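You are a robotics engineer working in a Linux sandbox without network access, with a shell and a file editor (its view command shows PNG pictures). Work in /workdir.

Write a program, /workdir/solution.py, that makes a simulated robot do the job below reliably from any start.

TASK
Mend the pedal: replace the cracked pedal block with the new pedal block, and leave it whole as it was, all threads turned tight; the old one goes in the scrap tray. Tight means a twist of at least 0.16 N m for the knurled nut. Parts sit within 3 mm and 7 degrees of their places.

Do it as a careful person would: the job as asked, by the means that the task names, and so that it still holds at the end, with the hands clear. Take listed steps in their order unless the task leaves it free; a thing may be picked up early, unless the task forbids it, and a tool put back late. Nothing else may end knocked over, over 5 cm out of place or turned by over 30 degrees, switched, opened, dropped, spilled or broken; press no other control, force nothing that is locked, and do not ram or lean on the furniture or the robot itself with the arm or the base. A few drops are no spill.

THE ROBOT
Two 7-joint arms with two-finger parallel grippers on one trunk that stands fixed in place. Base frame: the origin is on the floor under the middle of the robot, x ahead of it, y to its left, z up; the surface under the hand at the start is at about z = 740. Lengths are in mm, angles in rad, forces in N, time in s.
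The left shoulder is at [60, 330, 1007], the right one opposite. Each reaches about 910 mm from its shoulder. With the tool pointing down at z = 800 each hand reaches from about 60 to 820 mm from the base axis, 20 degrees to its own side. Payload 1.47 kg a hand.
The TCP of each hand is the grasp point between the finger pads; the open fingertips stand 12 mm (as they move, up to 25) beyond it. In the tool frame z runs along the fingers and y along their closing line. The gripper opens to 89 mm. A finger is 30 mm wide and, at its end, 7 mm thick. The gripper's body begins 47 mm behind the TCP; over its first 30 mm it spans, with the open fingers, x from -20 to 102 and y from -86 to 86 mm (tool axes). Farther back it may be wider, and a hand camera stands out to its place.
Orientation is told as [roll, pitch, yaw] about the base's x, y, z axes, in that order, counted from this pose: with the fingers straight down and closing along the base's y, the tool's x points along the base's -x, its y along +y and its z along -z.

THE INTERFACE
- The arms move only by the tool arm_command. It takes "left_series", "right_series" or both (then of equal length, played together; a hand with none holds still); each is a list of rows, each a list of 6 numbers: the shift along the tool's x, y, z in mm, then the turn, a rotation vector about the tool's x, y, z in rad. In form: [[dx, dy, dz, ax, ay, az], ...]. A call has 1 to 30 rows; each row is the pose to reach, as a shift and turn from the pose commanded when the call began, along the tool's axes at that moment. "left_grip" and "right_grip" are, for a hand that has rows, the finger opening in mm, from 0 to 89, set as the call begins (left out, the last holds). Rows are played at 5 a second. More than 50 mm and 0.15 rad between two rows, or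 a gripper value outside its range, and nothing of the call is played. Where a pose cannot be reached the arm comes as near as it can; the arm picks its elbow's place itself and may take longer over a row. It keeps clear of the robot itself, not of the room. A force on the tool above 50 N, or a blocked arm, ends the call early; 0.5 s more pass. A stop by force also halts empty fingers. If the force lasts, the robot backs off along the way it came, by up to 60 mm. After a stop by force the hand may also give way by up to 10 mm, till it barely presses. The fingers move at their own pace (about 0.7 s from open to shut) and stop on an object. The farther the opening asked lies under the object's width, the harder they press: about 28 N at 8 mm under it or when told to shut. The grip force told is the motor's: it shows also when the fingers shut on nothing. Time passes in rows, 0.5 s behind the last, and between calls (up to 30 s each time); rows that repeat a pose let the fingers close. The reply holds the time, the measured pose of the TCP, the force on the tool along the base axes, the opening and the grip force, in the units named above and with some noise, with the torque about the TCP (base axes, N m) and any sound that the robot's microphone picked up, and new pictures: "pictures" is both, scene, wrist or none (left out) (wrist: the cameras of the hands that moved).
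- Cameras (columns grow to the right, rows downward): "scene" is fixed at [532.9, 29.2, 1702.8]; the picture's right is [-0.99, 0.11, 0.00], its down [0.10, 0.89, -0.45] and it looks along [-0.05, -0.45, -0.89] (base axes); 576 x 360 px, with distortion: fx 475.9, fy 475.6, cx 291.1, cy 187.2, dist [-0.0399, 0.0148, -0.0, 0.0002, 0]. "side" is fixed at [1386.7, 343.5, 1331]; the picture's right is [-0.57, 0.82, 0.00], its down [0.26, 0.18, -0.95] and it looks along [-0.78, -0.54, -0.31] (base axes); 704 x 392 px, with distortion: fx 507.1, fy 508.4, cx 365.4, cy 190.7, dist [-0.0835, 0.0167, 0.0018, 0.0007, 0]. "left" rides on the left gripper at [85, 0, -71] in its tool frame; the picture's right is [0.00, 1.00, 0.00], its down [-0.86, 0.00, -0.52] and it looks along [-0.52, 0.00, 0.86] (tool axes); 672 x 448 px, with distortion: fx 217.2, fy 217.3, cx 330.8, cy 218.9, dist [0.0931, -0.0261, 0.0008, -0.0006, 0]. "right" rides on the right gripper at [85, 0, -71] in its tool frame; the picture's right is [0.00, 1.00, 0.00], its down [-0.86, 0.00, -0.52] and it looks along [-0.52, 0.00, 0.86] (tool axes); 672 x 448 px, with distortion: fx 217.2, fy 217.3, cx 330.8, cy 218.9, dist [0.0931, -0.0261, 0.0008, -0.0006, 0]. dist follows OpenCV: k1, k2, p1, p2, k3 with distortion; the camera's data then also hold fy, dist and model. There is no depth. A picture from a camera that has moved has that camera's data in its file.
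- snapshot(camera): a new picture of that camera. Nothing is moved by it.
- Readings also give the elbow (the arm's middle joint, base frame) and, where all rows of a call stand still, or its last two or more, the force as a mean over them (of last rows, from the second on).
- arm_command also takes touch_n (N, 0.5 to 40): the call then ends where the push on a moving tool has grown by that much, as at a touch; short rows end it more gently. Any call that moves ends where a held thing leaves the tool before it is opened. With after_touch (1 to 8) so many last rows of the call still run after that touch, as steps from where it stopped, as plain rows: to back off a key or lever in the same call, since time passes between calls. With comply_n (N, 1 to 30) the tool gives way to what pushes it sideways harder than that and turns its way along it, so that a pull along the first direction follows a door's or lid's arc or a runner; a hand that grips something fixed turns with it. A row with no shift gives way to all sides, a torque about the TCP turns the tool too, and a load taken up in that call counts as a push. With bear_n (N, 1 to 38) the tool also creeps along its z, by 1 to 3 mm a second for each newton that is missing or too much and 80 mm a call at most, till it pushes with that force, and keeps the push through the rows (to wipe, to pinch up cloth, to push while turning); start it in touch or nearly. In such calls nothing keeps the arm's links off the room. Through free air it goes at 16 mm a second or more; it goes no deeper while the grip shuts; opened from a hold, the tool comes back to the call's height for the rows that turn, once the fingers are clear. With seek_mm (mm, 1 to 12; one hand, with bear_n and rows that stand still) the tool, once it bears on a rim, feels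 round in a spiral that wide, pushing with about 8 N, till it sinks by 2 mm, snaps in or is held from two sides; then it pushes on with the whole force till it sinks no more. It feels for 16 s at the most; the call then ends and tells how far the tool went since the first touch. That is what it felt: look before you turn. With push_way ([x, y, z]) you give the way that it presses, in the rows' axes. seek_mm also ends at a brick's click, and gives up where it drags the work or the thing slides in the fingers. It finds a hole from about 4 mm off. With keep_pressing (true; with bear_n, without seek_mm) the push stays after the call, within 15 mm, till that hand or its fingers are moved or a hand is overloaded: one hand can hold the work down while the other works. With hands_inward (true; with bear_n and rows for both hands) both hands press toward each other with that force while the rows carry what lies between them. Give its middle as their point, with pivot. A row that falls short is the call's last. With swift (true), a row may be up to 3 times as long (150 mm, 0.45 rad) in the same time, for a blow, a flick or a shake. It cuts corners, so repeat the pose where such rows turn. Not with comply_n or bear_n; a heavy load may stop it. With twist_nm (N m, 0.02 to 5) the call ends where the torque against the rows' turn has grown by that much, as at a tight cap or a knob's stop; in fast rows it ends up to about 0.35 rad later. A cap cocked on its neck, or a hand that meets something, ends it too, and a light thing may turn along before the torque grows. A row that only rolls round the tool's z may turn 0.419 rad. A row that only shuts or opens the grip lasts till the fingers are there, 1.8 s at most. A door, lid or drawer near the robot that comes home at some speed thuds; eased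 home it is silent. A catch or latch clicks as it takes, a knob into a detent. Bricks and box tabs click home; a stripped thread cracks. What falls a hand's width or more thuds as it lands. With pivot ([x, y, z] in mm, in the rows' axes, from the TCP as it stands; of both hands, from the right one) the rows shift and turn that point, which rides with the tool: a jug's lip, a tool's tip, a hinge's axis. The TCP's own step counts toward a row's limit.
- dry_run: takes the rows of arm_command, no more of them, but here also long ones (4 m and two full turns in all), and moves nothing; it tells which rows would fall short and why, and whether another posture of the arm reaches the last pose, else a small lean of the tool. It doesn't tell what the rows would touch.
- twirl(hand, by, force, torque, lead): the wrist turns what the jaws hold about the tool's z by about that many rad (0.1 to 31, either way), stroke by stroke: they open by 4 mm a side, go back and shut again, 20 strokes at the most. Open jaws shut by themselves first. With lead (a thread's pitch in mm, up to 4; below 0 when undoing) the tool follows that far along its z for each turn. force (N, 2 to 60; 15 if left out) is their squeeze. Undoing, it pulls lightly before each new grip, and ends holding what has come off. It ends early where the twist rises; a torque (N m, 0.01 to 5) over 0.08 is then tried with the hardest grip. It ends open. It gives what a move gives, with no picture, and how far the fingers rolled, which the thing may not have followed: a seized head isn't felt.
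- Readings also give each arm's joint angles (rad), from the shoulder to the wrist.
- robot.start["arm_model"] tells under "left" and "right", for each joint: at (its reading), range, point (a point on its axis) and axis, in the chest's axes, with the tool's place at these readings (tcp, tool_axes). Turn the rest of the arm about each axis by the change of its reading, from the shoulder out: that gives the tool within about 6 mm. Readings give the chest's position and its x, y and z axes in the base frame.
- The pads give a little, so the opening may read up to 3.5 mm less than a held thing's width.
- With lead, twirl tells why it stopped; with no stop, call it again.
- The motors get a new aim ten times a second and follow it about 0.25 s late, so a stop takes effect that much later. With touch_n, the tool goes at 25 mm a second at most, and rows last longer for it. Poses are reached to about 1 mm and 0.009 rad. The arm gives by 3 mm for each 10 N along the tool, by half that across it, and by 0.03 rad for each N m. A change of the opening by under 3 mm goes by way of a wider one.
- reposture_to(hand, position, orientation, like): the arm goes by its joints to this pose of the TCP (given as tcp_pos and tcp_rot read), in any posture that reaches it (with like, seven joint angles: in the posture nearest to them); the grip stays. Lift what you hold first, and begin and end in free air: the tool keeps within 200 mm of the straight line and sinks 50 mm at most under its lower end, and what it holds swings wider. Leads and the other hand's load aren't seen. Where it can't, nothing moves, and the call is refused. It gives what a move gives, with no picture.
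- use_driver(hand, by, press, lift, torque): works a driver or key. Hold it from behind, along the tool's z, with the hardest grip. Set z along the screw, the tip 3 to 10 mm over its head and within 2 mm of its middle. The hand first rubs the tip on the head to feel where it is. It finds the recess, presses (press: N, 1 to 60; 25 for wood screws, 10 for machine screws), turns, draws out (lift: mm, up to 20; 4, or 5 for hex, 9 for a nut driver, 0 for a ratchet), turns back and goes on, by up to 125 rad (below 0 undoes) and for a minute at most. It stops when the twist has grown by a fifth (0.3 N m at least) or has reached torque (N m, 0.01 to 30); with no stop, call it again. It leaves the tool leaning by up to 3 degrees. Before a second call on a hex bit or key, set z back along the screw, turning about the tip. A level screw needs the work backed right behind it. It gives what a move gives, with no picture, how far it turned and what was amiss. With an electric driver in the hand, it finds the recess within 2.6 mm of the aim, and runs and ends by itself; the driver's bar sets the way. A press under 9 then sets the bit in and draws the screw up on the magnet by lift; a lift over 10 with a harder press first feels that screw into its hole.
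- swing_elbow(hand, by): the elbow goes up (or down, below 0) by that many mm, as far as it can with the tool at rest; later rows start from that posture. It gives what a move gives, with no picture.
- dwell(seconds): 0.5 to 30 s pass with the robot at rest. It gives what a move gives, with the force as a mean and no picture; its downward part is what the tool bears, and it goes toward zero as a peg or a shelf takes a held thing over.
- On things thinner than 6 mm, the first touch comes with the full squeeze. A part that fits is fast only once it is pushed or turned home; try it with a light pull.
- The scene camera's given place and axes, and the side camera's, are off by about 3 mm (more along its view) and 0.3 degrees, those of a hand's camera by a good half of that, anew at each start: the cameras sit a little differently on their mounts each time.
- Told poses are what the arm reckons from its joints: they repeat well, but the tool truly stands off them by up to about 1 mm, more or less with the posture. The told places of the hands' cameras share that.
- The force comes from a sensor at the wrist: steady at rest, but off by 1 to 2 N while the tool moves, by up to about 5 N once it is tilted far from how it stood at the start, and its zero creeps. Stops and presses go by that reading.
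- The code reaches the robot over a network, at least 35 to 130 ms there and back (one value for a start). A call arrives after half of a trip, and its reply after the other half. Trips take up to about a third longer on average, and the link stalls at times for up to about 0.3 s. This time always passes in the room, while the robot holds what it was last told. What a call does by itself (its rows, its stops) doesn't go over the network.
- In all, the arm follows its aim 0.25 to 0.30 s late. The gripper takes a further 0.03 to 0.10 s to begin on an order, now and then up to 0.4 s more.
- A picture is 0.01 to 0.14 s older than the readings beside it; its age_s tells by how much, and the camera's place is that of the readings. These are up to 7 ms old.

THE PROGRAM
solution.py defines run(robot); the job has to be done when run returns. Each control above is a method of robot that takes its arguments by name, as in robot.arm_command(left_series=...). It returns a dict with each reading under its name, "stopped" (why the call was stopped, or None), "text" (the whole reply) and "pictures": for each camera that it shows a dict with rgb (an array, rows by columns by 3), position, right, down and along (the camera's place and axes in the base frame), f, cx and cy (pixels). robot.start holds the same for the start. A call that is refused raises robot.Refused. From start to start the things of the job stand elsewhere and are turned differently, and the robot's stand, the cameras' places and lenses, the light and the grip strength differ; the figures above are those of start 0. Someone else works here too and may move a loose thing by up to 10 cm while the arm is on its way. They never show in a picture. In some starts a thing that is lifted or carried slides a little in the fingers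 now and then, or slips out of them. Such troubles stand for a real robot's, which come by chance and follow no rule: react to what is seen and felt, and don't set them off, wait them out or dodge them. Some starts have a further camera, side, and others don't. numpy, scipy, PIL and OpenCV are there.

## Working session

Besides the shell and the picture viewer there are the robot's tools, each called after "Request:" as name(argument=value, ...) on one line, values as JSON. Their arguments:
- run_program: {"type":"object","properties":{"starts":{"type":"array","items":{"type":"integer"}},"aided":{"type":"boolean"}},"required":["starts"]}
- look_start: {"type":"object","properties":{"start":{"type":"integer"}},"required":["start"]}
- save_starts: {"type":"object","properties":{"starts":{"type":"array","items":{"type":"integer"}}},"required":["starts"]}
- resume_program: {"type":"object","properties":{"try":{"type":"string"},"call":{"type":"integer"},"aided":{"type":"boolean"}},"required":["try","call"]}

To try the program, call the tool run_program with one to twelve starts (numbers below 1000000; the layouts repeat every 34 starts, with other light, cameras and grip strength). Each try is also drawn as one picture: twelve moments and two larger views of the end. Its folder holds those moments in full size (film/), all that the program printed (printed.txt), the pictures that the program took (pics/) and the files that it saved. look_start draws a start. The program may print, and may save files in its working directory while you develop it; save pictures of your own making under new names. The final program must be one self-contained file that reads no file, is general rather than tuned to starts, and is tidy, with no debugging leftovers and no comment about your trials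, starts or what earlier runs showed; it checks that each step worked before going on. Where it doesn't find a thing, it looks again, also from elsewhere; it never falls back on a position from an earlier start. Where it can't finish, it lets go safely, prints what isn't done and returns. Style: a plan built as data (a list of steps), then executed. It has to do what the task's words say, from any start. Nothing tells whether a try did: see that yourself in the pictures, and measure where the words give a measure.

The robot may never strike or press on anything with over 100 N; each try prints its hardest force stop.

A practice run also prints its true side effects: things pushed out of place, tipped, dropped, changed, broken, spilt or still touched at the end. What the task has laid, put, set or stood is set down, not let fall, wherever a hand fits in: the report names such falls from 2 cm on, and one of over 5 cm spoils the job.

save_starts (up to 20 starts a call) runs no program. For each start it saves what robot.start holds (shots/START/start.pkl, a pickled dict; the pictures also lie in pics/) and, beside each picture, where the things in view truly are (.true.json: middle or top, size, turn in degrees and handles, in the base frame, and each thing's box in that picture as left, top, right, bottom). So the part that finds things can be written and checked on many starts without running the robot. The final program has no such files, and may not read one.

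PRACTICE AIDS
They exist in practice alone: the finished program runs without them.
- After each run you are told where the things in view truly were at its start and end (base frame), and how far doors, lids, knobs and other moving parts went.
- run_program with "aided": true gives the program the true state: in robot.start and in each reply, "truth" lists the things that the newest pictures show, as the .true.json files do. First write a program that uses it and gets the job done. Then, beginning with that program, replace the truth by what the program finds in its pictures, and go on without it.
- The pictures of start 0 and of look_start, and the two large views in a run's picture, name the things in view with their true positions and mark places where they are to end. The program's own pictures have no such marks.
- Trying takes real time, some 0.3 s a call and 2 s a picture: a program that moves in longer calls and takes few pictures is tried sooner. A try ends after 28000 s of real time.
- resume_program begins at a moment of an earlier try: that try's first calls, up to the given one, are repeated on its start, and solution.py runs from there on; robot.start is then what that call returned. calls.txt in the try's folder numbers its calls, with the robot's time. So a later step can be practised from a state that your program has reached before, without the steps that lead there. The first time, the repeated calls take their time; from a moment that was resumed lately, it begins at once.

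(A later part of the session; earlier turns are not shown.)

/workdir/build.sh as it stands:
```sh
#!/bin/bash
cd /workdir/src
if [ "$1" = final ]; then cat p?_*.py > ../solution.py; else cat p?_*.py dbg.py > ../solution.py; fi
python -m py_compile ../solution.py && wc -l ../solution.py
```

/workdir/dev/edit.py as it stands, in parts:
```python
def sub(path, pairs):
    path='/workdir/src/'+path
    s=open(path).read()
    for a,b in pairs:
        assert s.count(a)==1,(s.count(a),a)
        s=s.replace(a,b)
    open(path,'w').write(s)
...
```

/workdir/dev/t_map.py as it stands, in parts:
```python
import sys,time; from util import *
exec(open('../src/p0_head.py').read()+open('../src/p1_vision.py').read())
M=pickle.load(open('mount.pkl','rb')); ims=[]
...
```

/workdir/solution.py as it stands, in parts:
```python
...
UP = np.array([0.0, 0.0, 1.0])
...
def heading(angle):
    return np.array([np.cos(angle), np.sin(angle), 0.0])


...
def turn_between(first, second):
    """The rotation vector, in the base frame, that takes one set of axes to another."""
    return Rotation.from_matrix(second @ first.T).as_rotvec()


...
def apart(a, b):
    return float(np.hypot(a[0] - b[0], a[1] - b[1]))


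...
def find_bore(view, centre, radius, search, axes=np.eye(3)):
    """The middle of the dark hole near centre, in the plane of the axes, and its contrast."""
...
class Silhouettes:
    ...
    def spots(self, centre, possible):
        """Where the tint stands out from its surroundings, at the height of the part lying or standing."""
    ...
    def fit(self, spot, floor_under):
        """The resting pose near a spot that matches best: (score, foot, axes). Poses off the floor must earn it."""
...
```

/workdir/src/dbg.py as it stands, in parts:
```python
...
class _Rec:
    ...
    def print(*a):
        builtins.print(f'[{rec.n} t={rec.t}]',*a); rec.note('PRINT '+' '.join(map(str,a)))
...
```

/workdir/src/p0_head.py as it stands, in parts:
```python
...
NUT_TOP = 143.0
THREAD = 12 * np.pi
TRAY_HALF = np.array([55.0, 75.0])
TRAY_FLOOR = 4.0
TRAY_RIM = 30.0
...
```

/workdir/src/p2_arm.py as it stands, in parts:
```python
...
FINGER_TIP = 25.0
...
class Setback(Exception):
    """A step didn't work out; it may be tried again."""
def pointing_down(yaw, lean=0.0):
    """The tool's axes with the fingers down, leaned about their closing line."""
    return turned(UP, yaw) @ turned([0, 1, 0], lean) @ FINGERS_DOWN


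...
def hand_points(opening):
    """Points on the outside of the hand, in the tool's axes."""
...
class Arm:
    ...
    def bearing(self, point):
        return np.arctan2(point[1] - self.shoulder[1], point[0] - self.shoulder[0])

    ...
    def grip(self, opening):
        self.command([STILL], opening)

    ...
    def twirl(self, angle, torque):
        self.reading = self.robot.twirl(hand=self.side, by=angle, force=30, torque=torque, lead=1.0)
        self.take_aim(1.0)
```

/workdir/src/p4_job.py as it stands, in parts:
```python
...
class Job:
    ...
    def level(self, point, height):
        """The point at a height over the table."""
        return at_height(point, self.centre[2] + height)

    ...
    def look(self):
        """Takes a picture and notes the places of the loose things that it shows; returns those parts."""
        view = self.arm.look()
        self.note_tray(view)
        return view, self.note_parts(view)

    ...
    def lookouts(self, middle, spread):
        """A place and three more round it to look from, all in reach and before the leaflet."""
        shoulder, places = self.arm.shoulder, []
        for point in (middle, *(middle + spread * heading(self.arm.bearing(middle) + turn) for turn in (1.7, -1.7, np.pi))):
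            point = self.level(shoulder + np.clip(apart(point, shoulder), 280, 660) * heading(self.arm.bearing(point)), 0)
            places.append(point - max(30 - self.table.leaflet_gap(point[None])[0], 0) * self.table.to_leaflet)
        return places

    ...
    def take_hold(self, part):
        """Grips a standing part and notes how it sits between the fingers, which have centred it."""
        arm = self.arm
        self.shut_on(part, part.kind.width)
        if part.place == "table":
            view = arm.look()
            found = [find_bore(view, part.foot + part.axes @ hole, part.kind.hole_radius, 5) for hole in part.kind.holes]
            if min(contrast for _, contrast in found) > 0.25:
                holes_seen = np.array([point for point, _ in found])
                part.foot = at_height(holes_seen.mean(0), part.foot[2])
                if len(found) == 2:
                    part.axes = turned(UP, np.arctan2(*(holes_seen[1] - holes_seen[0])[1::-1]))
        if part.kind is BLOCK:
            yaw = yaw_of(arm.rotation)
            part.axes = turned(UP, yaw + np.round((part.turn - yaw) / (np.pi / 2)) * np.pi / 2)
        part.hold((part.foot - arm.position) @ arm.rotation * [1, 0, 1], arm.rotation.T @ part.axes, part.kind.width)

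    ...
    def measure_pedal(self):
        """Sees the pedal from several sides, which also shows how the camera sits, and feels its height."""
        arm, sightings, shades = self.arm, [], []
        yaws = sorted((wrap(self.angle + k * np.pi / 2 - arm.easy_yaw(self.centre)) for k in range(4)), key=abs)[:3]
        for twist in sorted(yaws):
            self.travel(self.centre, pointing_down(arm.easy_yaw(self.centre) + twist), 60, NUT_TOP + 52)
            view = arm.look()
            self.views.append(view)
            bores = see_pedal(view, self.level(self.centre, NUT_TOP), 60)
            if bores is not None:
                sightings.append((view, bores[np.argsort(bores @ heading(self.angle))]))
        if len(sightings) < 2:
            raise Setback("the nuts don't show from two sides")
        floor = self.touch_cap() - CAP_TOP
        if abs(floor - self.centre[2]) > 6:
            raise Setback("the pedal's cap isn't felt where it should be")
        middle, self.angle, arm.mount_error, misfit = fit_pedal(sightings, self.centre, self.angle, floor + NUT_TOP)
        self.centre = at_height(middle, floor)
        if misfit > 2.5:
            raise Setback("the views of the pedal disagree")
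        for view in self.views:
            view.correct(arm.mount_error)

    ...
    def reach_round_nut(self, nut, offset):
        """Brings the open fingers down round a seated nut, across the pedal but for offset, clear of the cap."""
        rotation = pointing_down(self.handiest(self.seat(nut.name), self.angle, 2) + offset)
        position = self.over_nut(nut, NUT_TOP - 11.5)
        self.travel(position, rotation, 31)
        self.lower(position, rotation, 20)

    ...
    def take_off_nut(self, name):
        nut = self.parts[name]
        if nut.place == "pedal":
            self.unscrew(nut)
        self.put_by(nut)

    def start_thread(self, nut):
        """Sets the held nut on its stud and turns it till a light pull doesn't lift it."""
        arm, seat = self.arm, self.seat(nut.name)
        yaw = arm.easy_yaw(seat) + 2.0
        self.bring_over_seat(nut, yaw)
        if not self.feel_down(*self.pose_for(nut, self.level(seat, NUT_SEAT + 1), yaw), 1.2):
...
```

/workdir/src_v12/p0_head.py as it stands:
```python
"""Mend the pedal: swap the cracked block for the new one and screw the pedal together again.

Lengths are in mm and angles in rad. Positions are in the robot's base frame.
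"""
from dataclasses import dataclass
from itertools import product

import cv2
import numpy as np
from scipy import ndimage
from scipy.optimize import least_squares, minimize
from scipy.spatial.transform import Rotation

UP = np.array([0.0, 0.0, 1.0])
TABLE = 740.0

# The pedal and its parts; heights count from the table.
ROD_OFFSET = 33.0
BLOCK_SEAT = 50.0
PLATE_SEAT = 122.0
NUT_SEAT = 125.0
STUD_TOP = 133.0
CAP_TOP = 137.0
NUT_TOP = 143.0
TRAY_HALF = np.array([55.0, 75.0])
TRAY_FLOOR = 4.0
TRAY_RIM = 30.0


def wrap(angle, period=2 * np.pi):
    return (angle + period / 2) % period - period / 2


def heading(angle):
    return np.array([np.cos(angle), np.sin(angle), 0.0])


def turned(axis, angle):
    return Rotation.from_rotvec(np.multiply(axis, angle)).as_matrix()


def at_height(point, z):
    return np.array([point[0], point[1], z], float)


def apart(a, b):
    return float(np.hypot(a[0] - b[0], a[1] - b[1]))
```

```bash
cd /workdir && cat > /tmp/e.py <<'EOF'
import sys; sys.path.insert(0,'dev')
from edit import sub
sub('src/p4_job.py',[('''        nut = self.parts[name]
        for torque in (0.22, 0.22, 0.2, 0.19, 0.18, 0.175, 0.17, 0.17):
            self.reach_round_nut(nut, 0.65)
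            self.arm.twirl(1.3, torque)
            tight = "rose to the torque" in str(self.arm.stopped)
            self.arm.grip(32)
            if tight:
                return
        raise Setback(f"the {name} doesn't get tight")
''','''        """Turns the nut till the twist is reached twice; fingers that slip before that are asked for less and less."""
        nut, stops = self.parts[name], 0
        for torque in TIGHTENING:
            self.reach_round_nut(nut, 0.65)
            self.arm.twirl(1.3, torque)
            stops += "rose to the torque" in str(self.arm.stopped)
            self.arm.grip(32)
            if stops == 2:
                break
        if not stops:
            raise Setback(f"the {name} doesn't get tight")
''')])
sub('src/p0_head.py',[('''THREAD = 12 * np.pi
''','''THREAD = 12 * np.pi
TIGHTENING = (0.22,) * 6 + (0.2, 0.2, 0.19, 0.18, 0.18, 0.175, 0.17, 0.17, 0.165, 0.165)
''')])
EOF
cat dev/edit.py; python /tmp/e.py && grep -n TIGHTENING src/*.py; cat src/p1_vision.py
```

```text
def sub(path, pairs):
    path='/workdir/src/'+path
    s=open(path).read()
    for a,b in pairs:
        assert s.count(a)==1,(s.count(a),a)
        s=s.replace(a,b)
    open(path,'w').write(s)
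def between(path,a,b):
    s=open('/workdir/src/'+path).read()
    i=s.index(a); return s[i:s.index(b,i)]


# ---------------------------------------------------------------- pictures

LIGHT, RED, YELLOW = 0, 1, 2


class View:
    """A picture with its camera. Its layers are log brightness and two log colour ratios, all counted from wood."""

    def __init__(self, picture, on_hand=False, mount_error=np.zeros(6)):
        self.picture = picture
        self.told_axes = np.array([picture["right"], picture["down"], picture["along"]], float)
        self.correct(mount_error)
        rgb = cv2.GaussianBlur(np.asarray(picture["rgb"], np.float32), (0, 0), 0.5) + 4.0
        logs = np.log(rgb)
        layers = np.dstack([np.log(rgb.mean(2)), logs[..., 0] - logs[..., 1], logs[..., 1] - logs[..., 2]])
        if on_hand:
            layers = layers[:int(0.86 * len(layers))]
        self.layers = layers - self.wood_colour(layers)

    @staticmethod
    def wood_colour(layers):
        pixels = layers[::3, ::3].reshape(-1, 3)
        brown = pixels[(np.abs(pixels[:, RED] - 0.28) < 0.16) & (np.abs(pixels[:, YELLOW] - 0.5) < 0.22)]
        if len(brown) < 50:
            return np.float32([np.median(pixels[:, LIGHT]), 0.26, 0.48])
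        return np.median(brown[brown[:, LIGHT] > np.percentile(brown[:, LIGHT], 85) - 0.4], axis=0)

    def correct(self, mount_error):
        self.origin = np.asarray(self.picture["position"], float) + mount_error[:3] @ self.told_axes
        self.axes = Rotation.from_rotvec(mount_error[3:]).as_matrix().T @ self.told_axes

    def project(self, points):
        pic = self.picture
        local = (np.asarray(points, float) - self.origin) @ self.axes.T
        depth = np.maximum(local[..., 2], 1e-3)
        x, y = local[..., 0] / depth, local[..., 1] / depth
        k1, k2, p1, p2, k3 = pic.get("dist", np.zeros(5))
        beyond = x * x + y * y > 3.6
        x, y = np.where(beyond, 0.0, x), np.where(beyond, 0.0, y)
        r2 = x * x + y * y
        gain = 1 + r2 * (k1 + r2 * (k2 + r2 * k3))
        column = pic["f"] * (x * gain + 2 * p1 * x * y + p2 * (r2 + 2 * x * x)) + pic["cx"]
        row = pic.get("fy", pic["f"]) * (y * gain + p1 * (r2 + 2 * y * y) + 2 * p2 * x * y) + pic["cy"]
        return np.where(beyond[..., None], -100.0, np.stack([column, row], -1))

    def behind(self, point, z):
        """Where the line of sight through a point meets a height."""
        return self.origin + (point - self.origin) * (z - self.origin[2]) / (point[2] - self.origin[2])

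    def sample(self, points):
        """The layers where these points show; black where they lie outside the picture."""
        pixels = self.project(points)
        where = pixels.reshape(-1, 2)[:, ::-1].T
        values = [ndimage.map_coordinates(self.layers[..., k], where, order=1, cval=blank)
                  for k, blank in enumerate((-3.0, -0.2, -0.4))]
        return np.stack(values, -1).reshape(pixels.shape[:-1] + (3,))


def grid(centre, half, step, axes=np.eye(3)):
    """Points of a square round centre, in the plane of the first two of the axes."""
    ticks = np.arange(-round(half / step), round(half / step) + 1) * step
    a, b = np.meshgrid(ticks, ticks)
    return centre + a[..., None] * axes[:, 0] + b[..., None] * axes[:, 1]


def ring_mean(layer, inner, outer, step):
    radius = np.linalg.norm(grid(np.zeros(3), outer + step, step), axis=-1)
    kernel = np.clip((outer - radius) / step + 0.5, 0, 1)
    if inner:
        kernel -= np.clip((inner - radius) / step + 0.5, 0, 1)
    return cv2.filter2D(layer, -1, np.float32(kernel / kernel.sum()), borderType=cv2.BORDER_REPLICATE)


def shifted(layer, offset, step):
    """The layer as read at an offset from each cell."""
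    matrix = np.float32([[1, 0, -offset[0] / step], [0, 1, -offset[1] / step]])
    return cv2.warpAffine(layer, matrix, layer.shape[::-1], borderMode=cv2.BORDER_REPLICATE)


def peaks(score, spacing, count, floor):
    tops = np.argwhere((score == ndimage.maximum_filter(score, int(spacing) | 1)) & (score > floor))
    return sorted(map(tuple, tops), key=lambda cell: -score[cell])[:count]


def find_bore(view, centre, radius, search, axes=np.eye(3)):
    """The middle of the dark hole near centre, in the plane of the axes, and its contrast."""
    step = 0.25
    points = grid(centre, search + radius + 4, step, axes)
    light = view.sample(points)[..., LIGHT]
    contrast = ring_mean(light, radius + 0.4, radius + 3, step) - ring_mean(light, 1.0, radius - 0.4, step)
    contrast[np.linalg.norm(points - centre, axis=-1) > search] = -9
    best = np.unravel_index(contrast.argmax(), contrast.shape)
    weight = np.maximum(contrast - 0.9 * contrast[best], 0) + 1e-9 * (contrast == contrast[best])
    weight[np.linalg.norm(points - points[best], axis=-1) > 2] = 0
    return np.tensordot(weight, points, 2) / weight.sum(), float(contrast[best])


def pedal_candidates(views, centre, half, step):
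    """Places and directions of two brass nuts with steel between them, best first, with their scores."""
    points = grid(at_height(centre, TABLE + NUT_TOP - 2), half, step)
    maps = []
    for view in views:
        layers = view.sample(points)
        light, yellow = layers[..., LIGHT], layers[..., YELLOW]
        bore = ring_mean(light, 5, 9, step) - ring_mean(light, 0, 3, step)
        brass = np.minimum(ring_mean(yellow, 3, 9, step), 0.45) + np.clip(bore, -0.1, 0.35)
        maps.append((brass, np.maximum(ring_mean(yellow, 0, 6, step), -0.45)))
    angles = np.radians(np.arange(0, 180, 5))
    scores = np.zeros((len(angles),) + points.shape[:2], np.float32)
    for score, angle in zip(scores, angles):
        along = heading(angle)
        for brass, tint in maps:
            nuts = np.minimum(shifted(brass, ROD_OFFSET * along, step), shifted(brass, -ROD_OFFSET * along, step))
            between = np.maximum.reduce([tint, shifted(tint, 10 * along, step), shifted(tint, -10 * along, step)])
            score += np.maximum(nuts - between - 0.15, 0) * (nuts > -0.15)
    best = scores.max(0)
    return [(at_height(points[cell], TABLE), angles[scores[:, cell[0], cell[1]].argmax()], float(best[cell]))
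            for cell in peaks(best, 60 / step, 3, 0.15)]


def fit_pedal(sightings, centre, angle, top):
    """The pedal's middle and direction and the hand camera's mounting error, from its views of both nuts' bores."""
    seen = [(view, view.project(bores)) for view, bores in sightings]
    usual_error = np.array([1.2, 1.2, 2.0, 0.002, 0.002, 0.002])

    def misfit(x):
        bores = at_height(x, top) + np.outer([-1, 1], ROD_OFFSET * heading(x[2]))
        errors = [x[3:]]
        for view, pixels in seen:
            view.correct(x[3:] * usual_error)
            errors.append((view.project(bores) - pixels).ravel() / 0.5)
        return np.concatenate(errors)

    fit = least_squares(misfit, np.r_[centre[:2], angle, np.zeros(6)], loss="soft_l1", diff_step=1e-5)
    return fit.x[:2], fit.x[2], fit.x[3:] * usual_error, float(np.abs(fit.fun[6:]).max() * 0.5)


def holes(view, centre, half, radius, floor=0.25):
    """Dark holes with an even, brighter rim in the level plane round centre."""
    step = 1.0
    points = grid(centre, half, step)
    light = view.sample(points)[..., LIGHT]
    soft = ring_mean(light, 0, 1.5, step)
    rim = np.minimum.reduce([shifted(soft, (radius + 3) * heading(a), step) for a in np.arange(8) * np.pi / 4])
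    contrast = rim - ring_mean(light, 0, radius - 1, step)
    return [find_bore(view, points[cell], radius, 1.5)[0] for cell in peaks(contrast, 9, 25, floor)]


def circle(centre, radius, count=24):
    return centre + radius * np.array([heading(a) for a in np.arange(count) * 2 * np.pi / count])


def unlike(a, b):
    """How far two colours lie apart."""
    return np.linalg.norm((a - b) * [1.0, 3.0, 2.0], axis=-1)


def is_brass(colour):
    """Brass is yellower than wood, and still yellow where it glares."""
    return colour[..., YELLOW] - 1.6 * np.minimum(colour[..., RED], 0) * (colour[..., LIGHT] > 0.2) > 0.17


def is_pale(colour):
    return (colour[..., RED] < -0.09) & (colour[..., YELLOW] < -0.12) & (colour[..., RED] > -0.38)


def is_wood(colour):
    light, red, yellow = np.moveaxis(colour, -1, 0)
    return (np.abs(red) < 0.07) & (np.abs(yellow) < 0.14) & (light > np.where(red > -0.03, -0.7, -0.4))


def blueness(colour):
    return np.clip((-colour[..., RED] - colour[..., YELLOW] - 0.85) / 0.15, 0, 1)


def hole_pairs(view, centre, half, radius):
    found = holes(view, centre, half, radius)
    return [(a, b) for i, a in enumerate(found) for b in found[:i] if abs(apart(a, b) - 2 * ROD_OFFSET) < 3]


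def see_pedal(view, centre, half):
    """The bores of the two nuts on the pedal, or None."""
    for a, b in hole_pairs(view, centre, half, 3.0):
        tints = [np.median(view.sample(circle(bore, 7)), axis=0)[YELLOW] for bore in (a, b)]
        between = np.median(view.sample(circle((a + b) / 2, 5)), axis=0)
        if is_pale(between) and min(tints) > between[YELLOW] - 0.05 and max(tints) > between[YELLOW] + 0.2:
            return np.array([a, b])
    return None


def outline_fit(view, centre, half_sizes, angles):
    """For each turn of a level rectangle: the contrast across each of its sides, and how uneven it is inside."""
    along = np.stack([np.cos(angles), np.sin(angles), 0 * angles], -1)[:, None]
    across = np.cross(UP, along)
    spread = np.linspace(-0.8, 0.8, 9)[:, None]
    a, b = half_sizes
    sides = [(along, a, across * b), (-along, a, across * b), (across, b, along * a), (-across, b, along * a)]
    inner, outer = (np.stack([view.sample(centre + out * (reach + gap) + spread * run) for out, reach, run in sides], 1)
                    for gap in (-1.5, 1.5))
    usual = np.median(inner, axis=(1, 2), keepdims=True)
    return np.minimum(unlike(inner, outer), 0.8).mean(-1), unlike(inner, usual).mean((1, 2))


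def best_angle(angles, scores, period):
    """The middle of the peak of a score over turns."""
    top = scores.argmax()
    offsets = wrap(angles - angles[top], period)
    weight = np.maximum(scores - scores[top] + 0.25 * np.ptp(scores), 1e-9) * (np.abs(offsets) < 0.3)
    return angles[top] + (weight * offsets).sum() / weight.sum()


def see_blocks(view, centre, half):
    """Standing cream blocks, by their square top with its bore: (middle of the top, turn, score)."""
    found = []
    angles = np.radians(np.arange(0.0, 90.0, 2.0))
    plates = see_plates(view, view.behind(centre, centre[2] - 69), 1.4 * half + 50)
    for bore in holes(view, centre, half, 3.4):
        if any(score > 0.55 and apart(view.behind(bore, middle[2]), middle) < 40 for middle, _, score in plates):
            continue
        if is_pale(np.median(view.sample(circle(bore, 8)), axis=0)):
            edges, uneven = outline_fit(view, bore, (12, 12), angles)
            scores = edges.mean(1) - uneven
            top = scores.argmax()
            squareness = scores[top] - scores[(top + len(angles) // 2) % len(angles)]
            score = min(scores[top] + np.sort(edges[top])[1], 2.5 * squareness)
            found.append((bore, best_angle(angles, scores, np.pi / 2), score))
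    return found


def see_nuts(view, centre, half):
    """Upright brass nuts, by their round top with its bore, which stays yellow when the top glares."""
    found = []
    for bore in holes(view, centre, half, 3.0):
        core, inner, outer = (view.sample(circle(bore, radius)) for radius in (1.0, 8.5, 13.5))
        glares = np.median(inner[:, LIGHT]) > 0.1 and np.median(core[:, YELLOW]) > 0.4
        if glares or is_brass(inner).mean() > 0.8:
            found.append((bore, 0.0, np.minimum(unlike(inner, outer), 0.8).mean()))
    return found


def see_plates(view, centre, half):
    """End plates that lie flat, by their two holes and their outline."""
    found = []
    for a, b in hole_pairs(view, centre, half, 3.8):
        if all(is_pale(np.median(view.sample(circle(hole, 8)), axis=0)) for hole in (a, b)):
            angle = np.arctan2(b[1] - a[1], b[0] - a[0])
            edges, _ = outline_fit(view, (a + b) / 2, (49, 14), np.array([angle]))
            found.append(((a + b) / 2, angle, edges.mean()))
    return found


def best_rectangle(evidence, half_sizes, step):
    """The cell and turn of the rectangle with the highest mean evidence inside, and that mean."""
    offsets = grid(np.zeros(3), np.hypot(*half_sizes) + step, step)
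    angles = np.radians(np.arange(0.0, 180.0, 5.0))
    means = []
    for angle in angles:
        inside = np.clip((half_sizes - np.abs(offsets @ turned(UP, angle))[..., :2]) / step + 0.5, 0, 1).prod(-1)
        means.append(cv2.filter2D(np.float32(evidence), -1, np.float32(inside / inside.sum()),
                                  borderType=cv2.BORDER_CONSTANT))
    means = np.array(means)
    scores = means.max((1, 2))
    best = means[scores.argmax()]
    labels, _ = ndimage.label(best >= best.max() - 0.01)
    plateau = np.argwhere(labels == labels.flat[best.argmax()])
    return tuple(np.round(plateau.mean(0)).astype(int)), best_angle(angles, scores, np.pi), float(best.max())


def see_tray(view, centre, half):
    """The blue tray: its middle, the turn of its short side, and the share of it that shows."""
    step = 3.0
    points = grid(at_height(centre, centre[2] + 0.6 * TRAY_RIM), half + 90, step)
    colours = view.sample(points)
    cell, angle, share = best_rectangle(blueness(colours) - is_wood(colours), TRAY_HALF, step)
    return at_height(points[cell], centre[2]), angle, share


class TableMap:
    """Where the table shows bare wood round the pedal, and where the leaflet's lower edge runs."""

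    STEP = 4.0

    def __init__(self, views, centre):
        self.centre = centre
        self.points = grid(centre, 400, self.STEP)
        colours = np.array([view.sample(self.points) for view in views])
        wood = is_wood(colours).sum(0) > 0.4 * (colours[..., LIGHT] > -1.3).sum(0)
        wood = ndimage.binary_opening(ndimage.binary_closing(wood), iterations=2)
        self.room = ndimage.distance_transform_edt(np.pad(wood, 1))[1:-1, 1:-1] * self.STEP
        pale = (is_pale(colours) & (colours[..., LIGHT] > -0.6) & (colours[..., YELLOW] > -0.45)).any(0)
        paper = self.points[ndimage.binary_opening(pale & ~wood, iterations=4)] - centre
        self.to_leaflet, self.leaflet_edge = np.zeros(3), 999.0
        if len(paper) > 300:
            self.fit_leaflet(self.points[wood] - centre, np.median(paper, axis=0))

    def fit_leaflet(self, wood, paper):
        """Takes the line at which the wood ends most sharply on the paper's side."""
        edges, best = np.arange(48.0, 300.0, 2.0), 0
        for angle in np.arctan2(paper[1], paper[0]) + np.radians(np.arange(-50, 51, 2)):
            normal = heading(angle)
            depths = np.sort(wood[np.abs(wood @ np.cross(UP, normal)) < 200] @ normal)
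            before, at, after = (np.searchsorted(depths, edges + shift) for shift in (-14, 0, 14))
            drop = (at - before) - (after - at)
            if drop.max() > best:
                best, self.to_leaflet, self.leaflet_edge = drop.max(), normal, edges[drop.argmax()]

    def bare(self, points):
        """The radius of bare table round each point."""
        cells = (np.reshape(points, (-1, 3))[:, 1::-1] - self.points[0, 0, 1::-1]) / self.STEP
        return ndimage.map_coordinates(self.room, cells.T, order=1)

    def rule_out(self, point):
        self.room = np.minimum(self.room, np.linalg.norm((self.points - point)[..., :2], axis=-1) - 20)

    def leaflet_gap(self, points):
        """How far points lie before or above the leaflet, which leans back from its lower edge."""
        height = points[:, 2] - self.centre[2]
        before = self.leaflet_edge + 0.48 * height - (points - self.centre) @ self.to_leaflet
        return np.maximum(0.9 * before, height - 270)Traceback (most recent call last):
  File "/tmp/e.py", line 3, in <module>
    sub('src/p4_job.py',[('''        nut = self.parts[name]
    ~~~^^^^^^^^^^^^^^^^^^^^^^^^^^^^^^^^^^^^^^^^^^^^^^^^^^^^
            for torque in (0.22, 0.22, 0.2, 0.19, 0.18, 0.175, 0.17, 0.17):
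            ^^^^^^^^^^^^^^^^^^^^^^^^^^^^^^^^^^^^^^^^^^^^^^^^^^^^^^^^^^^^^^^
    ...<17 lines>...
                raise Setback(f"the {name} doesn't get tight")
                ^^^^^^^^^^^^^^^^^^^^^^^^^^^^^^^^^^^^^^^^^^^^^^
    ''')])
    ^^^^^^
  File "/workdir/dev/edit.py", line 3, in sub
    s=open(path).read()
      ~~~~^^^^^^
FileNotFoundError: [Errno 2] No such file or directory: '/workdir/src/src/p4_job.py'
```

```bash
cd /workdir && cat src/p3_parts.py src/dbg.py
```

```text
# ---------------------------------------------------------------- the parts

@dataclass(frozen=True)
class Kind:
    """The shape of a part, whose own axes have their origin in the middle of its underside."""
    pieces: tuple       # the corners of its convex pieces
    half: tuple         # half its length and width
    height: float
    width: float        # where the fingers take it when it stands
    depth: float        # how far the fingertips then reach under its top
    turns: int          # how many turns about its axis are alike
    holes: tuple
    hole_radius: float
    see: object         # finds standing ones in a view
    sure: float         # the score from which such a find counts
    lies: tuple         # its axes in each way that it can come to rest
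    rests: tuple        # tilts to set it down at, best first, each with how far off it still settles there
    holds: tuple        # ways to take it once fallen: point, closing line and width


def cylinder(radius, bottom, top):
    return np.vstack([circle(height * UP, radius, 12) for height in (bottom, top)])


def cuboid(half_length, half_width, top):
    return np.array(list(product((-half_length, half_length), (-half_width, half_width), (0.0, top))))


STANDING = np.eye(3)
TIPPED = turned([0, 1, 0], 0.86)
LEANING = turned([0, 1, 0], 1.1)
ON_ITS_SIDE = turned([0, 1, 0], np.pi / 2)
ON_ITS_EDGE = turned([1, 0, 0], 2.11)
UPSIDE_DOWN = turned([0, 1, 0], np.pi)

NUT = Kind(
    pieces=(cylinder(7.5, 0, 6), cylinder(11.2, 6, 18)), half=(11, 11), height=18, width=22.0, depth=10, turns=12,
    holes=((0, 0, 18),), hole_radius=3.0, see=see_nuts, sure=0.4,
    lies=(STANDING, TIPPED, ON_ITS_SIDE, UPSIDE_DOWN), rests=((0, 0.35), (np.pi / 2, 0.4), (np.pi, 0.01)),
    holds=((9 * UP, UP, 18.0), *((z * UP, heading(k * np.pi / 6), 22.0) for z in (9, 12, 17.5) for k in range(6))))
PLATE = Kind(
    pieces=(cuboid(49, 14, 3), cylinder(8.6, 3, 15)), half=(49, 14), height=15, width=17.2, depth=10, turns=2,
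    holes=((-ROD_OFFSET, 0, 3), (ROD_OFFSET, 0, 3)), hole_radius=3.8, see=see_plates, sure=0.52,
    lies=(STANDING, ON_ITS_EDGE, UPSIDE_DOWN), rests=((0, 1.2), (np.pi, 0.01)),
    holds=((14 * UP, (0, 1, 0), 17.2), *(((x, 0, 1.5), (0, 1, 0), 28.0) for x in (-35, 0, 35)),
           *(((x, y, 1.5), UP, 3.0) for x in (-28, 28) for y in (-7, 7))))
BLOCK = Kind(
    pieces=(cuboid(12, 12, 72),), half=(12, 12), height=72, width=24.0, depth=30, turns=4,
    holes=((0, 0, 72),), hole_radius=3.4, see=see_blocks, sure=0.7,
    lies=(STANDING, LEANING, ON_ITS_SIDE), rests=((0, 0.01), (np.pi / 2, 0.01)),
    holds=((36 * UP, UP, 72.0), *((z * UP, line, 24.0) for z in (15, 36, 57) for line in ((1, 0, 0), (0, 1, 0)))))


@dataclass(eq=False)
class Part:
    """A part, its place and its pose; in the hand, the pose is in the tool's axes.

    The places are pedal, hand, tray, table (standing there), unseen (standing, but not where it was),
    fallen (in a known pose from which it can't be taken as usual) and lost.
    """
    name: str
    kind: Kind
    tint: object        # tells the pixels that may show it
    sure: float         # the match from which its outline counts as found
    place: str = "unseen"
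    foot: np.ndarray = None
    axes: np.ndarray = None
    width: float = 0.0
    release: np.ndarray = None
    turned_in: float = 0.0

    def put(self, place, foot, axes):
        self.place, self.foot, self.axes = place, np.array(foot, float), axes

    def hold(self, foot, axes, width, release=None):
        """Notes a hold; release is the tool's axes for setting down a part that was taken as it had fallen."""
        self.put("hand", foot, axes)
        self.width, self.release = width, release

    @property
    def setting_axes(self):
        return self.axes.T if self.release is None else self.release

    def alike_poses(self):
        """The part as it is and, for a block, which is the same at both ends, turned over."""
        return [self] + [replace(self, foot=self.top, axes=self.axes @ UPSIDE_DOWN)] * (self.kind is BLOCK)

    @property
    def top(self):
        return self.foot + self.kind.height * self.axes[:, 2]

    @property
    def middle(self):
        return (self.foot + self.top) / 2

    @property
    def points(self):
        return self.foot + np.vstack(self.kind.pieces) @ self.axes.T

    @property
    def turn(self):
        return np.arctan2(self.axes[1, 0], self.axes[0, 0])


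def prism_gap(points, centre, turn, half, top):
    """How far points lie outside a box that stands on the table."""
    local = np.abs((points - centre) @ turned(UP, turn))
    outside = np.column_stack([local[:, :2] - half, points[:, 2] - top])
    return np.linalg.norm(np.maximum(outside, 0), axis=1) + np.minimum(outside.max(1), 0)


def release_for(part, rotation, rests):
    """How to set down a part taken with these tool axes at the best of these tilts that the table lets the hand reach.

    Gives a cost and the tool's axes, which are None if there is no way.
    """
    direction = rotation @ part.axes[:, 2]
    tilt = np.arccos(np.clip(direction[2], -1, 1))
    axis = np.cross(direction, UP)
    axes = [axis / np.linalg.norm(axis)] if np.linalg.norm(axis) > 0.2 else [rotation[:, 1], -rotation[:, 1]]
    hand = hand_points(part.width + 14)
    fingers = hand[:, 2] > 0
    for rank, (rest, leeway) in enumerate(rests):
        for short, axis in product(np.arange(0, leeway, 0.04), axes):
            release = turned(axis, tilt - rest - short) @ rotation
            heights = hand @ release[2] - (part.points @ release[2]).min()
            drop, margin = -heights[fingers].min(), heights[~fingers].min()
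            if drop < 4 and margin > 8 and release[2, 2] < -0.05 and abs(release[2, 1]) < 0.55:
                return 600 * rank + 100 * short + 100 * (1 + release[2, 2]) ** 2 + 300 / min(margin, 30), release
    return np.inf, None


# ---------------------------------------------------------------- finding a part that has fallen

def ramp(value, zero, span):
    return np.clip((value - zero) / span, -1, 1)


def brassy(light, red, yellow):
    glare = (light > 0.3) & (red < -0.15)
    return ramp(yellow - 1.5 * red, 0.17, 0.1) * np.clip(light + 2.2, 0, 1) * ~glare


def steely(light, red, yellow):
    return np.minimum.reduce([ramp(-red - yellow, 0.27, 0.12), ramp(red, -0.38, 0.08), ramp(light, -1.3, 0.3)])


def creamy(light, red, yellow):
    return np.minimum.reduce([ramp(-red - 0.5 * yellow, 0.15, 0.08), ramp(red, -0.36, 0.08), ramp(light, -1.0, 0.3),
                              ramp(-yellow, 0.06, 0.06)])


def tray_region(red, yellow):
    """The pixels within the outline of the largest blue patch."""
    blue = cv2.morphologyEx(np.uint8(red + yellow < -0.8), cv2.MORPH_OPEN, np.ones((3, 3)))
    patches, _ = cv2.findContours(blue, cv2.RETR_EXTERNAL, cv2.CHAIN_APPROX_SIMPLE)
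    region = np.zeros_like(blue)
    if patches:
        cv2.fillConvexPoly(region, cv2.convexHull(max(patches, key=cv2.contourArea)), 1)
    return region > 0


def dingy(light, red, yellow):
    """The cracked block is as brown as wood, but greyer than the wood round it, and lined both ways."""
    brown = np.minimum(ramp(red, -0.14, 0.05), ramp(0.28 - np.abs(yellow + 0.05), 0, 0.1))
    red_around = (cv2.medianBlur(np.uint8(np.clip(300 * red * (brown > 0) + 150, 0, 255)), 81) - 150.0) / 300
    greyer = np.clip(red_around - cv2.GaussianBlur(red, (0, 0), 1.5), -0.05, 0.1)
    crossed = np.log(np.sqrt(np.abs(cv2.cornerMinEigenVal(light, 5))) + 0.002)
    grooved = cv2.GaussianBlur(np.minimum(cv2.morphologyEx(light, cv2.MORPH_BLACKHAT, np.ones((5, 5))), 0.3), (0, 0), 2)
    on_wood = ramp(42 * greyer + 2 * np.clip(crossed - np.median(crossed), 0, 1.5) + 13 * grooved, 1.4, 1.5)
    return np.minimum(np.where(tray_region(red, yellow), 1, on_wood), brown)


class Silhouettes:
    """Views reduced to how much each pixel has a part's tint, from -1 to 1, with the known things blanked out."""

    def __init__(self, views, part, known):
        self.kind, self.masks = part.kind, []
        for view in views:
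            mask = np.float32(part.tint(*np.moveaxis(view.layers, -1, 0)))
            for corners in map(view.project, known):
                if corners.min() > -100:
                    cv2.fillConvexPoly(mask, cv2.convexHull(np.int32(corners)), 0)
            self.masks.append((view, mask))

    def spots(self, centre, possible):
        """Where the tint stands out from its surroundings, at the height of the part lying or standing."""
        step, found = 3.0, []
        for height in {14, max(self.kind.height - 4, 14)}:
            points, score = grid(centre + height * UP, 300, step), 0.0
            for view, mask in self.masks:
                plan = cv2.remap(mask, np.float32(view.project(points)), None, cv2.INTER_LINEAR)
                score += (ring_mean(plan, 0, 9, step) - 0.7 * ring_mean(plan, 15, 29, step)) / len(self.masks)
            score *= possible(points.reshape(-1, 3)).reshape(score.shape)
            found += [points[cell] for cell in peaks(score, 9, 10 if height == 14 else 3, 0.1)]
        return found

    def match(self, foot, axes):
        """How much more of the tint lies inside the part's outline than round it; a nut's bore counts too."""
        total = 0.0
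        for view, mask in self.masks:
            outlines = [view.project(foot + piece @ axes.T) for piece in self.kind.pieces]
            corner = np.floor(np.vstack(outlines).min(0)) - 5
            size = np.int32(np.vstack(outlines).max(0) - corner) + 6
            if corner.min() < -90 or size.max() > 300:
                continue
            inside = np.zeros(size[::-1], np.uint8)
            for outline in outlines:
                cv2.fillConvexPoly(inside, cv2.convexHull(np.int32((outline - corner) * 16)), 255, cv2.LINE_AA, 4)
            rim = cv2.dilate(inside, np.ones((7, 7))) - inside
            seen = cv2.warpAffine(mask, np.column_stack([np.eye(2), -corner]), tuple(size))
            total += np.average(seen, weights=inside) - np.average(seen, weights=rim)
            if self.kind is NUT:
                total += 0.4 * self.bore_contrast(view, foot, axes)
        return total / len(self.masks)

    @staticmethod
    def bore_contrast(view, foot, axes):
        """Above zero where a bore that should show does, below where it doesn't."""
        sight = (view.origin - foot) @ axes[:, 2] / np.linalg.norm(view.origin - foot)
        if abs(sight) < 0.3:
            return 0.0
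        face, ring = foot + NUT.height * (sight > 0) * axes[:, 2], circle(np.zeros(3), 1, 8) @ axes.T
        core, rim = view.sample(face + np.array([1.5 * ring, 5.5 * ring]))[..., LIGHT]
        return np.clip(np.median(rim) - core.mean(), 0, 0.8) - 0.4 * abs(sight)

    def fit(self, spot, floor_under):
        """The resting pose near a spot that matches best: (score, foot, axes). Poses off the floor must earn it."""
        corners = np.vstack(self.kind.pieces) - self.kind.height / 2 * UP
        size = np.linalg.norm(corners, axis=1).max()

        def judge(x, lie):
            axes = turned(UP, x[3] / size) @ turned([x[4], x[5], 0], 1 / size) @ lie
            middle = at_height(x, floor_under(x) + abs(x[2]) - (corners @ axes[2]).min())
            rise = abs(x[2]) - (corners @ axes[2]).min() + (corners @ lie[2]).min()
            foot = middle - self.kind.height / 2 * axes[:, 2]
            return self.match(foot, axes) - 0.04 * np.sqrt(abs(rise) + np.hypot(x[4], x[5])), foot, axes

        def climb(x, lie):
            best = judge(x, lie)
            for step in (6, 3, 1.5, 0.7):
                for _ in range(8):
                    before = best
                    for move in step * np.vstack([np.eye(6), -np.eye(6)]):
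                        trial = judge(x + move, lie)
                        if trial[0] > best[0]:
                            best, x = trial, x + move
                    if best is before:
                        break
            return best

        starts = [np.array([*(spot + along * size * heading(turn))[:2], 0, size * turn, 0, 0])
                  for turn in np.arange(12) * np.pi / 6 for along in (-0.55, 0, 0.55)]
        fits = [climb(x, lie) for lie in self.kind.lies for x in sorted(starts, key=lambda x: -judge(x, lie)[0])[:3]]
        return max(fits, key=lambda found: found[0])


# ======== development only ========
import pickle, sys, traceback
class _Rec:
    def __init__(s, robot):
        s.r=robot; s.start=robot.start; s.Refused=robot.Refused; s.f=open('trace.txt','w'); s.pics=[]; s.job=None; s.n=0; s.t=0; s.last=robot.start
    def who(s):
        fr=sys._getframe(3); o=[]
        while fr and fr.f_code.co_name not in ('attempt','run'):
            o.append(fr.f_code.co_name); fr=fr.f_back
        return '.'.join(x for x in o[::-1] if x not in ('command','move','go'))
    def note(s,x): s.f.write(x+'\n'); s.f.flush()
    def __getattr__(s,name):
        def call(**kw):
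            s.n+=1; who=s.who()
            try: r=getattr(s.r,name)(**kw)
            except s.Refused as e:
                s.note(f'{s.n} REFUSED {who} {name} {kw} {e}'); raise
            h=kw.get('hand') or ('left' if 'left_series' in kw else 'right' if 'right_series' in kw else s.job.arm.side)
            if name=='snapshot':
                a=s.job.arm; T=[t for t in r.get('truth') or [] if 'centre' in t and any(k in t['name'] for k in ('block','knurled nut','end plate','tray'))]
                pic=r['pictures'][kw['camera']]
                s.pics.append(dict(n=s.n,tag=who,pic={k:v for k,v in pic.items() if k!='rgb'},jpg=cv2.imencode('.png',pic['rgb'])[1],p=a.position,R=a.rotation,w=a.width,truth=T,mount=a.mount_error,
                    centre=s.job.centre,angle=s.job.angle,parts={k:(p.place,p.foot,p.axes) for k,p in s.job.parts.items()}))
                ld=s.job.load; x=''
                if ld and T:
                    c=a.position+a.rotation@(ld.middle)
                    t=min(T,key=lambda t:np.linalg.norm(t['centre']-c))
                    x=f" held {t['name']} off(tool)={np.round((t['centre']-c)@a.rotation,1)} tilt={t['tilt']}"
                elif T and 'look_round' in who:
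                    t=min(T,key=lambda t:apart(t['centre'],a.position)); x=f" under {t['name']} {t['centre']} tilt={t['tilt']}"
                s.note(f"{s.n} PIC{len(s.pics)-1} {who}{x}")
            elif name!='dry_run':
                s.t=r['t']; rows=kw.get(h+'_series')
                o={k:v for k,v in kw.items() if 'series' not in k and k!='hand'}
                s.note(f"{s.n} t={r['t']} {who} {o} rows={len(rows) if rows else 0} p={r[h+'_tcp_pos']} r={r[h+'_tcp_rot']} F={r[h+'_force']} w={r[h+'_gripper_width']} gf={r[h+'_finger_force']} q7={r[h+'_joint angles'][6]}"
                       +(f" STOP {r['stopped']}" if r['stopped'] else '')+(' SHORT '+r['text'][:200] if 'reach' in r['text'] else '')+''.join(f' {k}={r[k]}' for k in ('fingers rolled','sound','sounds') if k in r)
                       +(' TEXT '+r['text'][:400] if 'seek_mm' in kw else ''))
            return r
        return call
CHECK_TIGHT=True
def check_tight(rec):
    j=rec.job; a=j.arm
    for name in ('first nut','second nut'):
        nut=j.parts[name]
        if nut.place!='pedal' or nut.turned_in<20 or j.parts['new block'].place!='pedal': return
        def yaw():
            a.look(); T=[t for t in rec.pics[-1]['truth'] if 'nut' in t['name'] and apart(t['centre'],j.seat(name))<5]
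            return T and T[0]['yaw']
        j.reach_round_nut(nut,0.3); y0=yaw(); a.grip(0); a.grip(0); t0=a.reading[a.side+'_wrist_torque'][2]; w=a.twist
        a.roll(-0.45,0.016,twist_nm=0.165); st=a.stopped; t1=a.reading[a.side+'_wrist_torque'][2]; w-=a.twist
        a.grip(32); print('TIGHT',name,y0,yaw(),'rolled %.2f'%w,t0,t1,bool(st))
    j.rise()
_ff=Job.find_fallen
def _find_fallen(job,part):
    _ff(job,part)
    T=[t for e in job.robot.pics[-3:] for t in e['truth']]
    t=min(T,key=lambda t:np.linalg.norm(t['centre']-part.middle),default=None)
    print('FOUND',part.name,part.place,'tilt %.0f'%np.degrees(np.arccos(part.axes[2,2].clip(-1,1))),t and (t['name'][:7],t['tilt'],np.round(part.middle-t['centre']).astype(int).tolist()))
Job.find_fallen=_find_fallen
_bo=Job.bring_over_seat
def _bring(job,part,yaw):
    _bo(job,part,yaw); keep=job.arm.reading
    if 'truth' in job.robot.start: job.arm.look()
Job.bring_over_seat=_bring
_run=run
def run(robot):
    rec=_Rec(robot); init=Job.__init__
    def hook(self,r): init(self,r); rec.job=self
    Job.__init__=hook
    global print
    import builtins
    def print(*a):
        builtins.print(f'[{rec.n} t={rec.t}]',*a); rec.note('PRINT '+' '.join(map(str,a)))
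    try:
        _run(rec)
        if CHECK_TIGHT: check_tight(rec)
    except Exception: builtins.print(traceback.format_exc()[-1200:]); rec.note(traceback.format_exc())
    finally: pickle.dump(rec.pics,open('log.pkl','wb'))
```

```bash
cd /workdir && sed -i "s#'src/p4_job.py'#'p4_job.py'#; s#'src/p0_head.py'#'p0_head.py'#" /tmp/e.py && python /tmp/e.py && grep -n TIGHTENING src/*.py
sed -i 's/arm, sightings, shades = self.arm, \[\], \[\]/arm, sightings = self.arm, []/' src/p4_job.py
./build.sh final
cat > dev/lint.py <<'EOF'
import ast,re,collections,builtins
s=open('/workdir/solution.py').read(); t=ast.parse(s)
words=collections.Counter(re.findall(r'[A-Za-z_]\w*',s))
for n in ast.walk(t):
    if isinstance(n,(ast.FunctionDef,ast.ClassDef)) and words[n.name]<2: print('unused def',n.name)
    if isinstance(n,ast.FunctionDef):
        st={x.id for x in ast.walk(n) if isinstance(x,ast.Name) and isinstance(x.ctx,ast.Store)}
        ld={x.id for x in ast.walk(n) if isinstance(x,ast.Name) and isinstance(x.ctx,ast.Load)}
        ar={a.arg for a in n.args.args}
        for v in (st|ar)-ld-{'_','self'}: print('unused in',n.name,v)
for n in t.body:
    if isinstance(n,ast.Assign):
        for x in ast.walk(n.targets[0]):
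            if isinstance(x,ast.Name) and words[x.id]<2: print('unused const',x.id)
for i,l in enumerate(s.split('\n'),1):
    if len(l)>120: print(i,len(l),l.strip())
EOF
python dev/lint.py
```

```text
src/p0_head.py:27:TIGHTENING = (0.22,) * 6 + (0.2, 0.2, 0.19, 0.18, 0.18, 0.175, 0.17, 0.17, 0.165, 0.165)
src/p4_job.py:681:        for torque in TIGHTENING:
1677 ../solution.py
unused in pedal_candidates score
528 126 return np.r_[(position - self.aim) @ self.aim_rotation, turn_between(self.aim_rotation, rotation) @ self.aim_rotation]
853 123 pedal = [(self.centre, self.angle, half, self.centre[2] + top) for half, top in (((30, 34), 52), ((50, 15), tall))]
982 124 for point in (middle, *(middle + spread * heading(self.arm.bearing(middle) + turn) for turn in (1.7, -1.7, np.pi))):
983 122 point = self.level(shoulder + np.clip(apart(point, shoulder), 280, 660) * heading(self.arm.bearing(point)), 0)
1021 121 found = [find_bore(view, part.foot + part.axes @ hole, part.kind.hole_radius, 5) for hole in part.kind.holes]
1130 124 taking = spots[k] + (part.kind.height - part.kind.depth + FINGER_TIP) * UP + hand @ pointing_down(yaw).T
1214 122 for score, foot, axes in sorted((far.fit(spot, self.floor_under) for spot in spots), key=lambda fit: -fit[0]):
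```

```bash
cd /workdir && cp -r src src_v22 && cat > /tmp/e.py <<'EOF'
import sys; sys.path.insert(0,'dev')
from edit import sub
sub('p2_arm.py',[('''        return np.r_[(position - self.aim) @ self.aim_rotation, turn_between(self.aim_rotation, rotation) @ self.aim_rotation]
''','''        return (np.array([position - self.aim, turn_between(self.aim_rotation, rotation)]) @ self.aim_rotation).ravel()
''')])
sub('p4_job.py',[('''        pedal = [(self.centre, self.angle, half, self.centre[2] + top) for half, top in (((30, 34), 52), ((50, 15), tall))]
''','''        pedal = [(self.centre, self.angle, half, self.centre[2] + top)
                 for half, top in (((30, 34), 52), ((50, 15), tall))]
'''),
('''        shoulder, places = self.arm.shoulder, []
        for point in (middle, *(middle + spread * heading(self.arm.bearing(middle) + turn) for turn in (1.7, -1.7, np.pi))):
            point = self.level(shoulder + np.clip(apart(point, shoulder), 280, 660) * heading(self.arm.bearing(point)), 0)
''','''        shoulder, bearing, places = self.arm.shoulder, self.arm.bearing, []
        for point in (middle, *(middle + spread * heading(bearing(middle) + turn) for turn in (1.7, -1.7, np.pi))):
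            point = self.level(shoulder + np.clip(apart(point, shoulder), 280, 660) * heading(bearing(point)), 0)
'''),
('''            view = arm.look()
            found = [find_bore(view, part.foot + part.axes @ hole, part.kind.hole_radius, 5) for hole in part.kind.holes]
''','''            view, kind = arm.look(), part.kind
            found = [find_bore(view, part.foot + part.axes @ hole, kind.hole_radius, 5) for hole in kind.holes]
'''),
('''                    taking = spots[k] + (part.kind.height - part.kind.depth + FINGER_TIP) * UP + hand @ pointing_down(yaw).T
''','''                    taking = spots[k] + grip_height * UP + hand @ pointing_down(yaw).T
'''),
('''        hand = hand_points(part.width + 14)
        will_stand =''','''        hand, grip_height = hand_points(part.width + 14), part.kind.height - part.kind.depth + FINGER_TIP
        will_stand ='''),
('''            for score, foot, axes in sorted((far.fit(spot, self.floor_under) for spot in spots), key=lambda fit: -fit[0]):
''','''            fits = [far.fit(spot, self.floor_under) for spot in spots]
            for score, foot, axes in sorted(fits, key=lambda fit: -fit[0]):
''')])
EOF
python /tmp/e.py && ./build.sh final && python dev/lint.py; cp solution.py final_v23.py; grep -n "#" solution.py | head -50
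```

```text
1679 ../solution.py
unused in pedal_candidates score
18:# The pedal and its parts; heights count from the table.
58:# ---------------------------------------------------------------- pictures
379:# ---------------------------------------------------------------- the arm
556:# ---------------------------------------------------------------- the parts
561:    pieces: tuple       # the corners of its convex pieces
562:    half: tuple         # half its length and width
564:    width: float        # where the fingers take it when it stands
565:    depth: float        # how far the fingertips then reach under its top
566:    turns: int          # how many turns about its axis are alike
569:    see: object         # finds standing ones in a view
570:    sure: float         # the score from which such a find counts
571:    lies: tuple         # its axes in each way that it can come to rest
572:    rests: tuple        # tilts to set it down at, best first, each with how far off it still settles there
573:    holds: tuple        # ways to take it once fallen: point, closing line and width
618:    tint: object        # tells the pixels that may show it
619:    sure: float         # the match from which its outline counts as found
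688:# ---------------------------------------------------------------- finding a part that has fallen
813:# ---------------------------------------------------------------- the job
829:    # ---- what stands where
920:    # ---- moving about
993:    # ---- holding things
1182:    # ---- parts that have fallen
1291:    # ---- at the pedal
1310:    # ---- steps: finding things
1400:    # ---- steps: the nuts
1503:    # ---- steps: the plate and the blocks
1624:# ---------------------------------------------------------------- the plan
```

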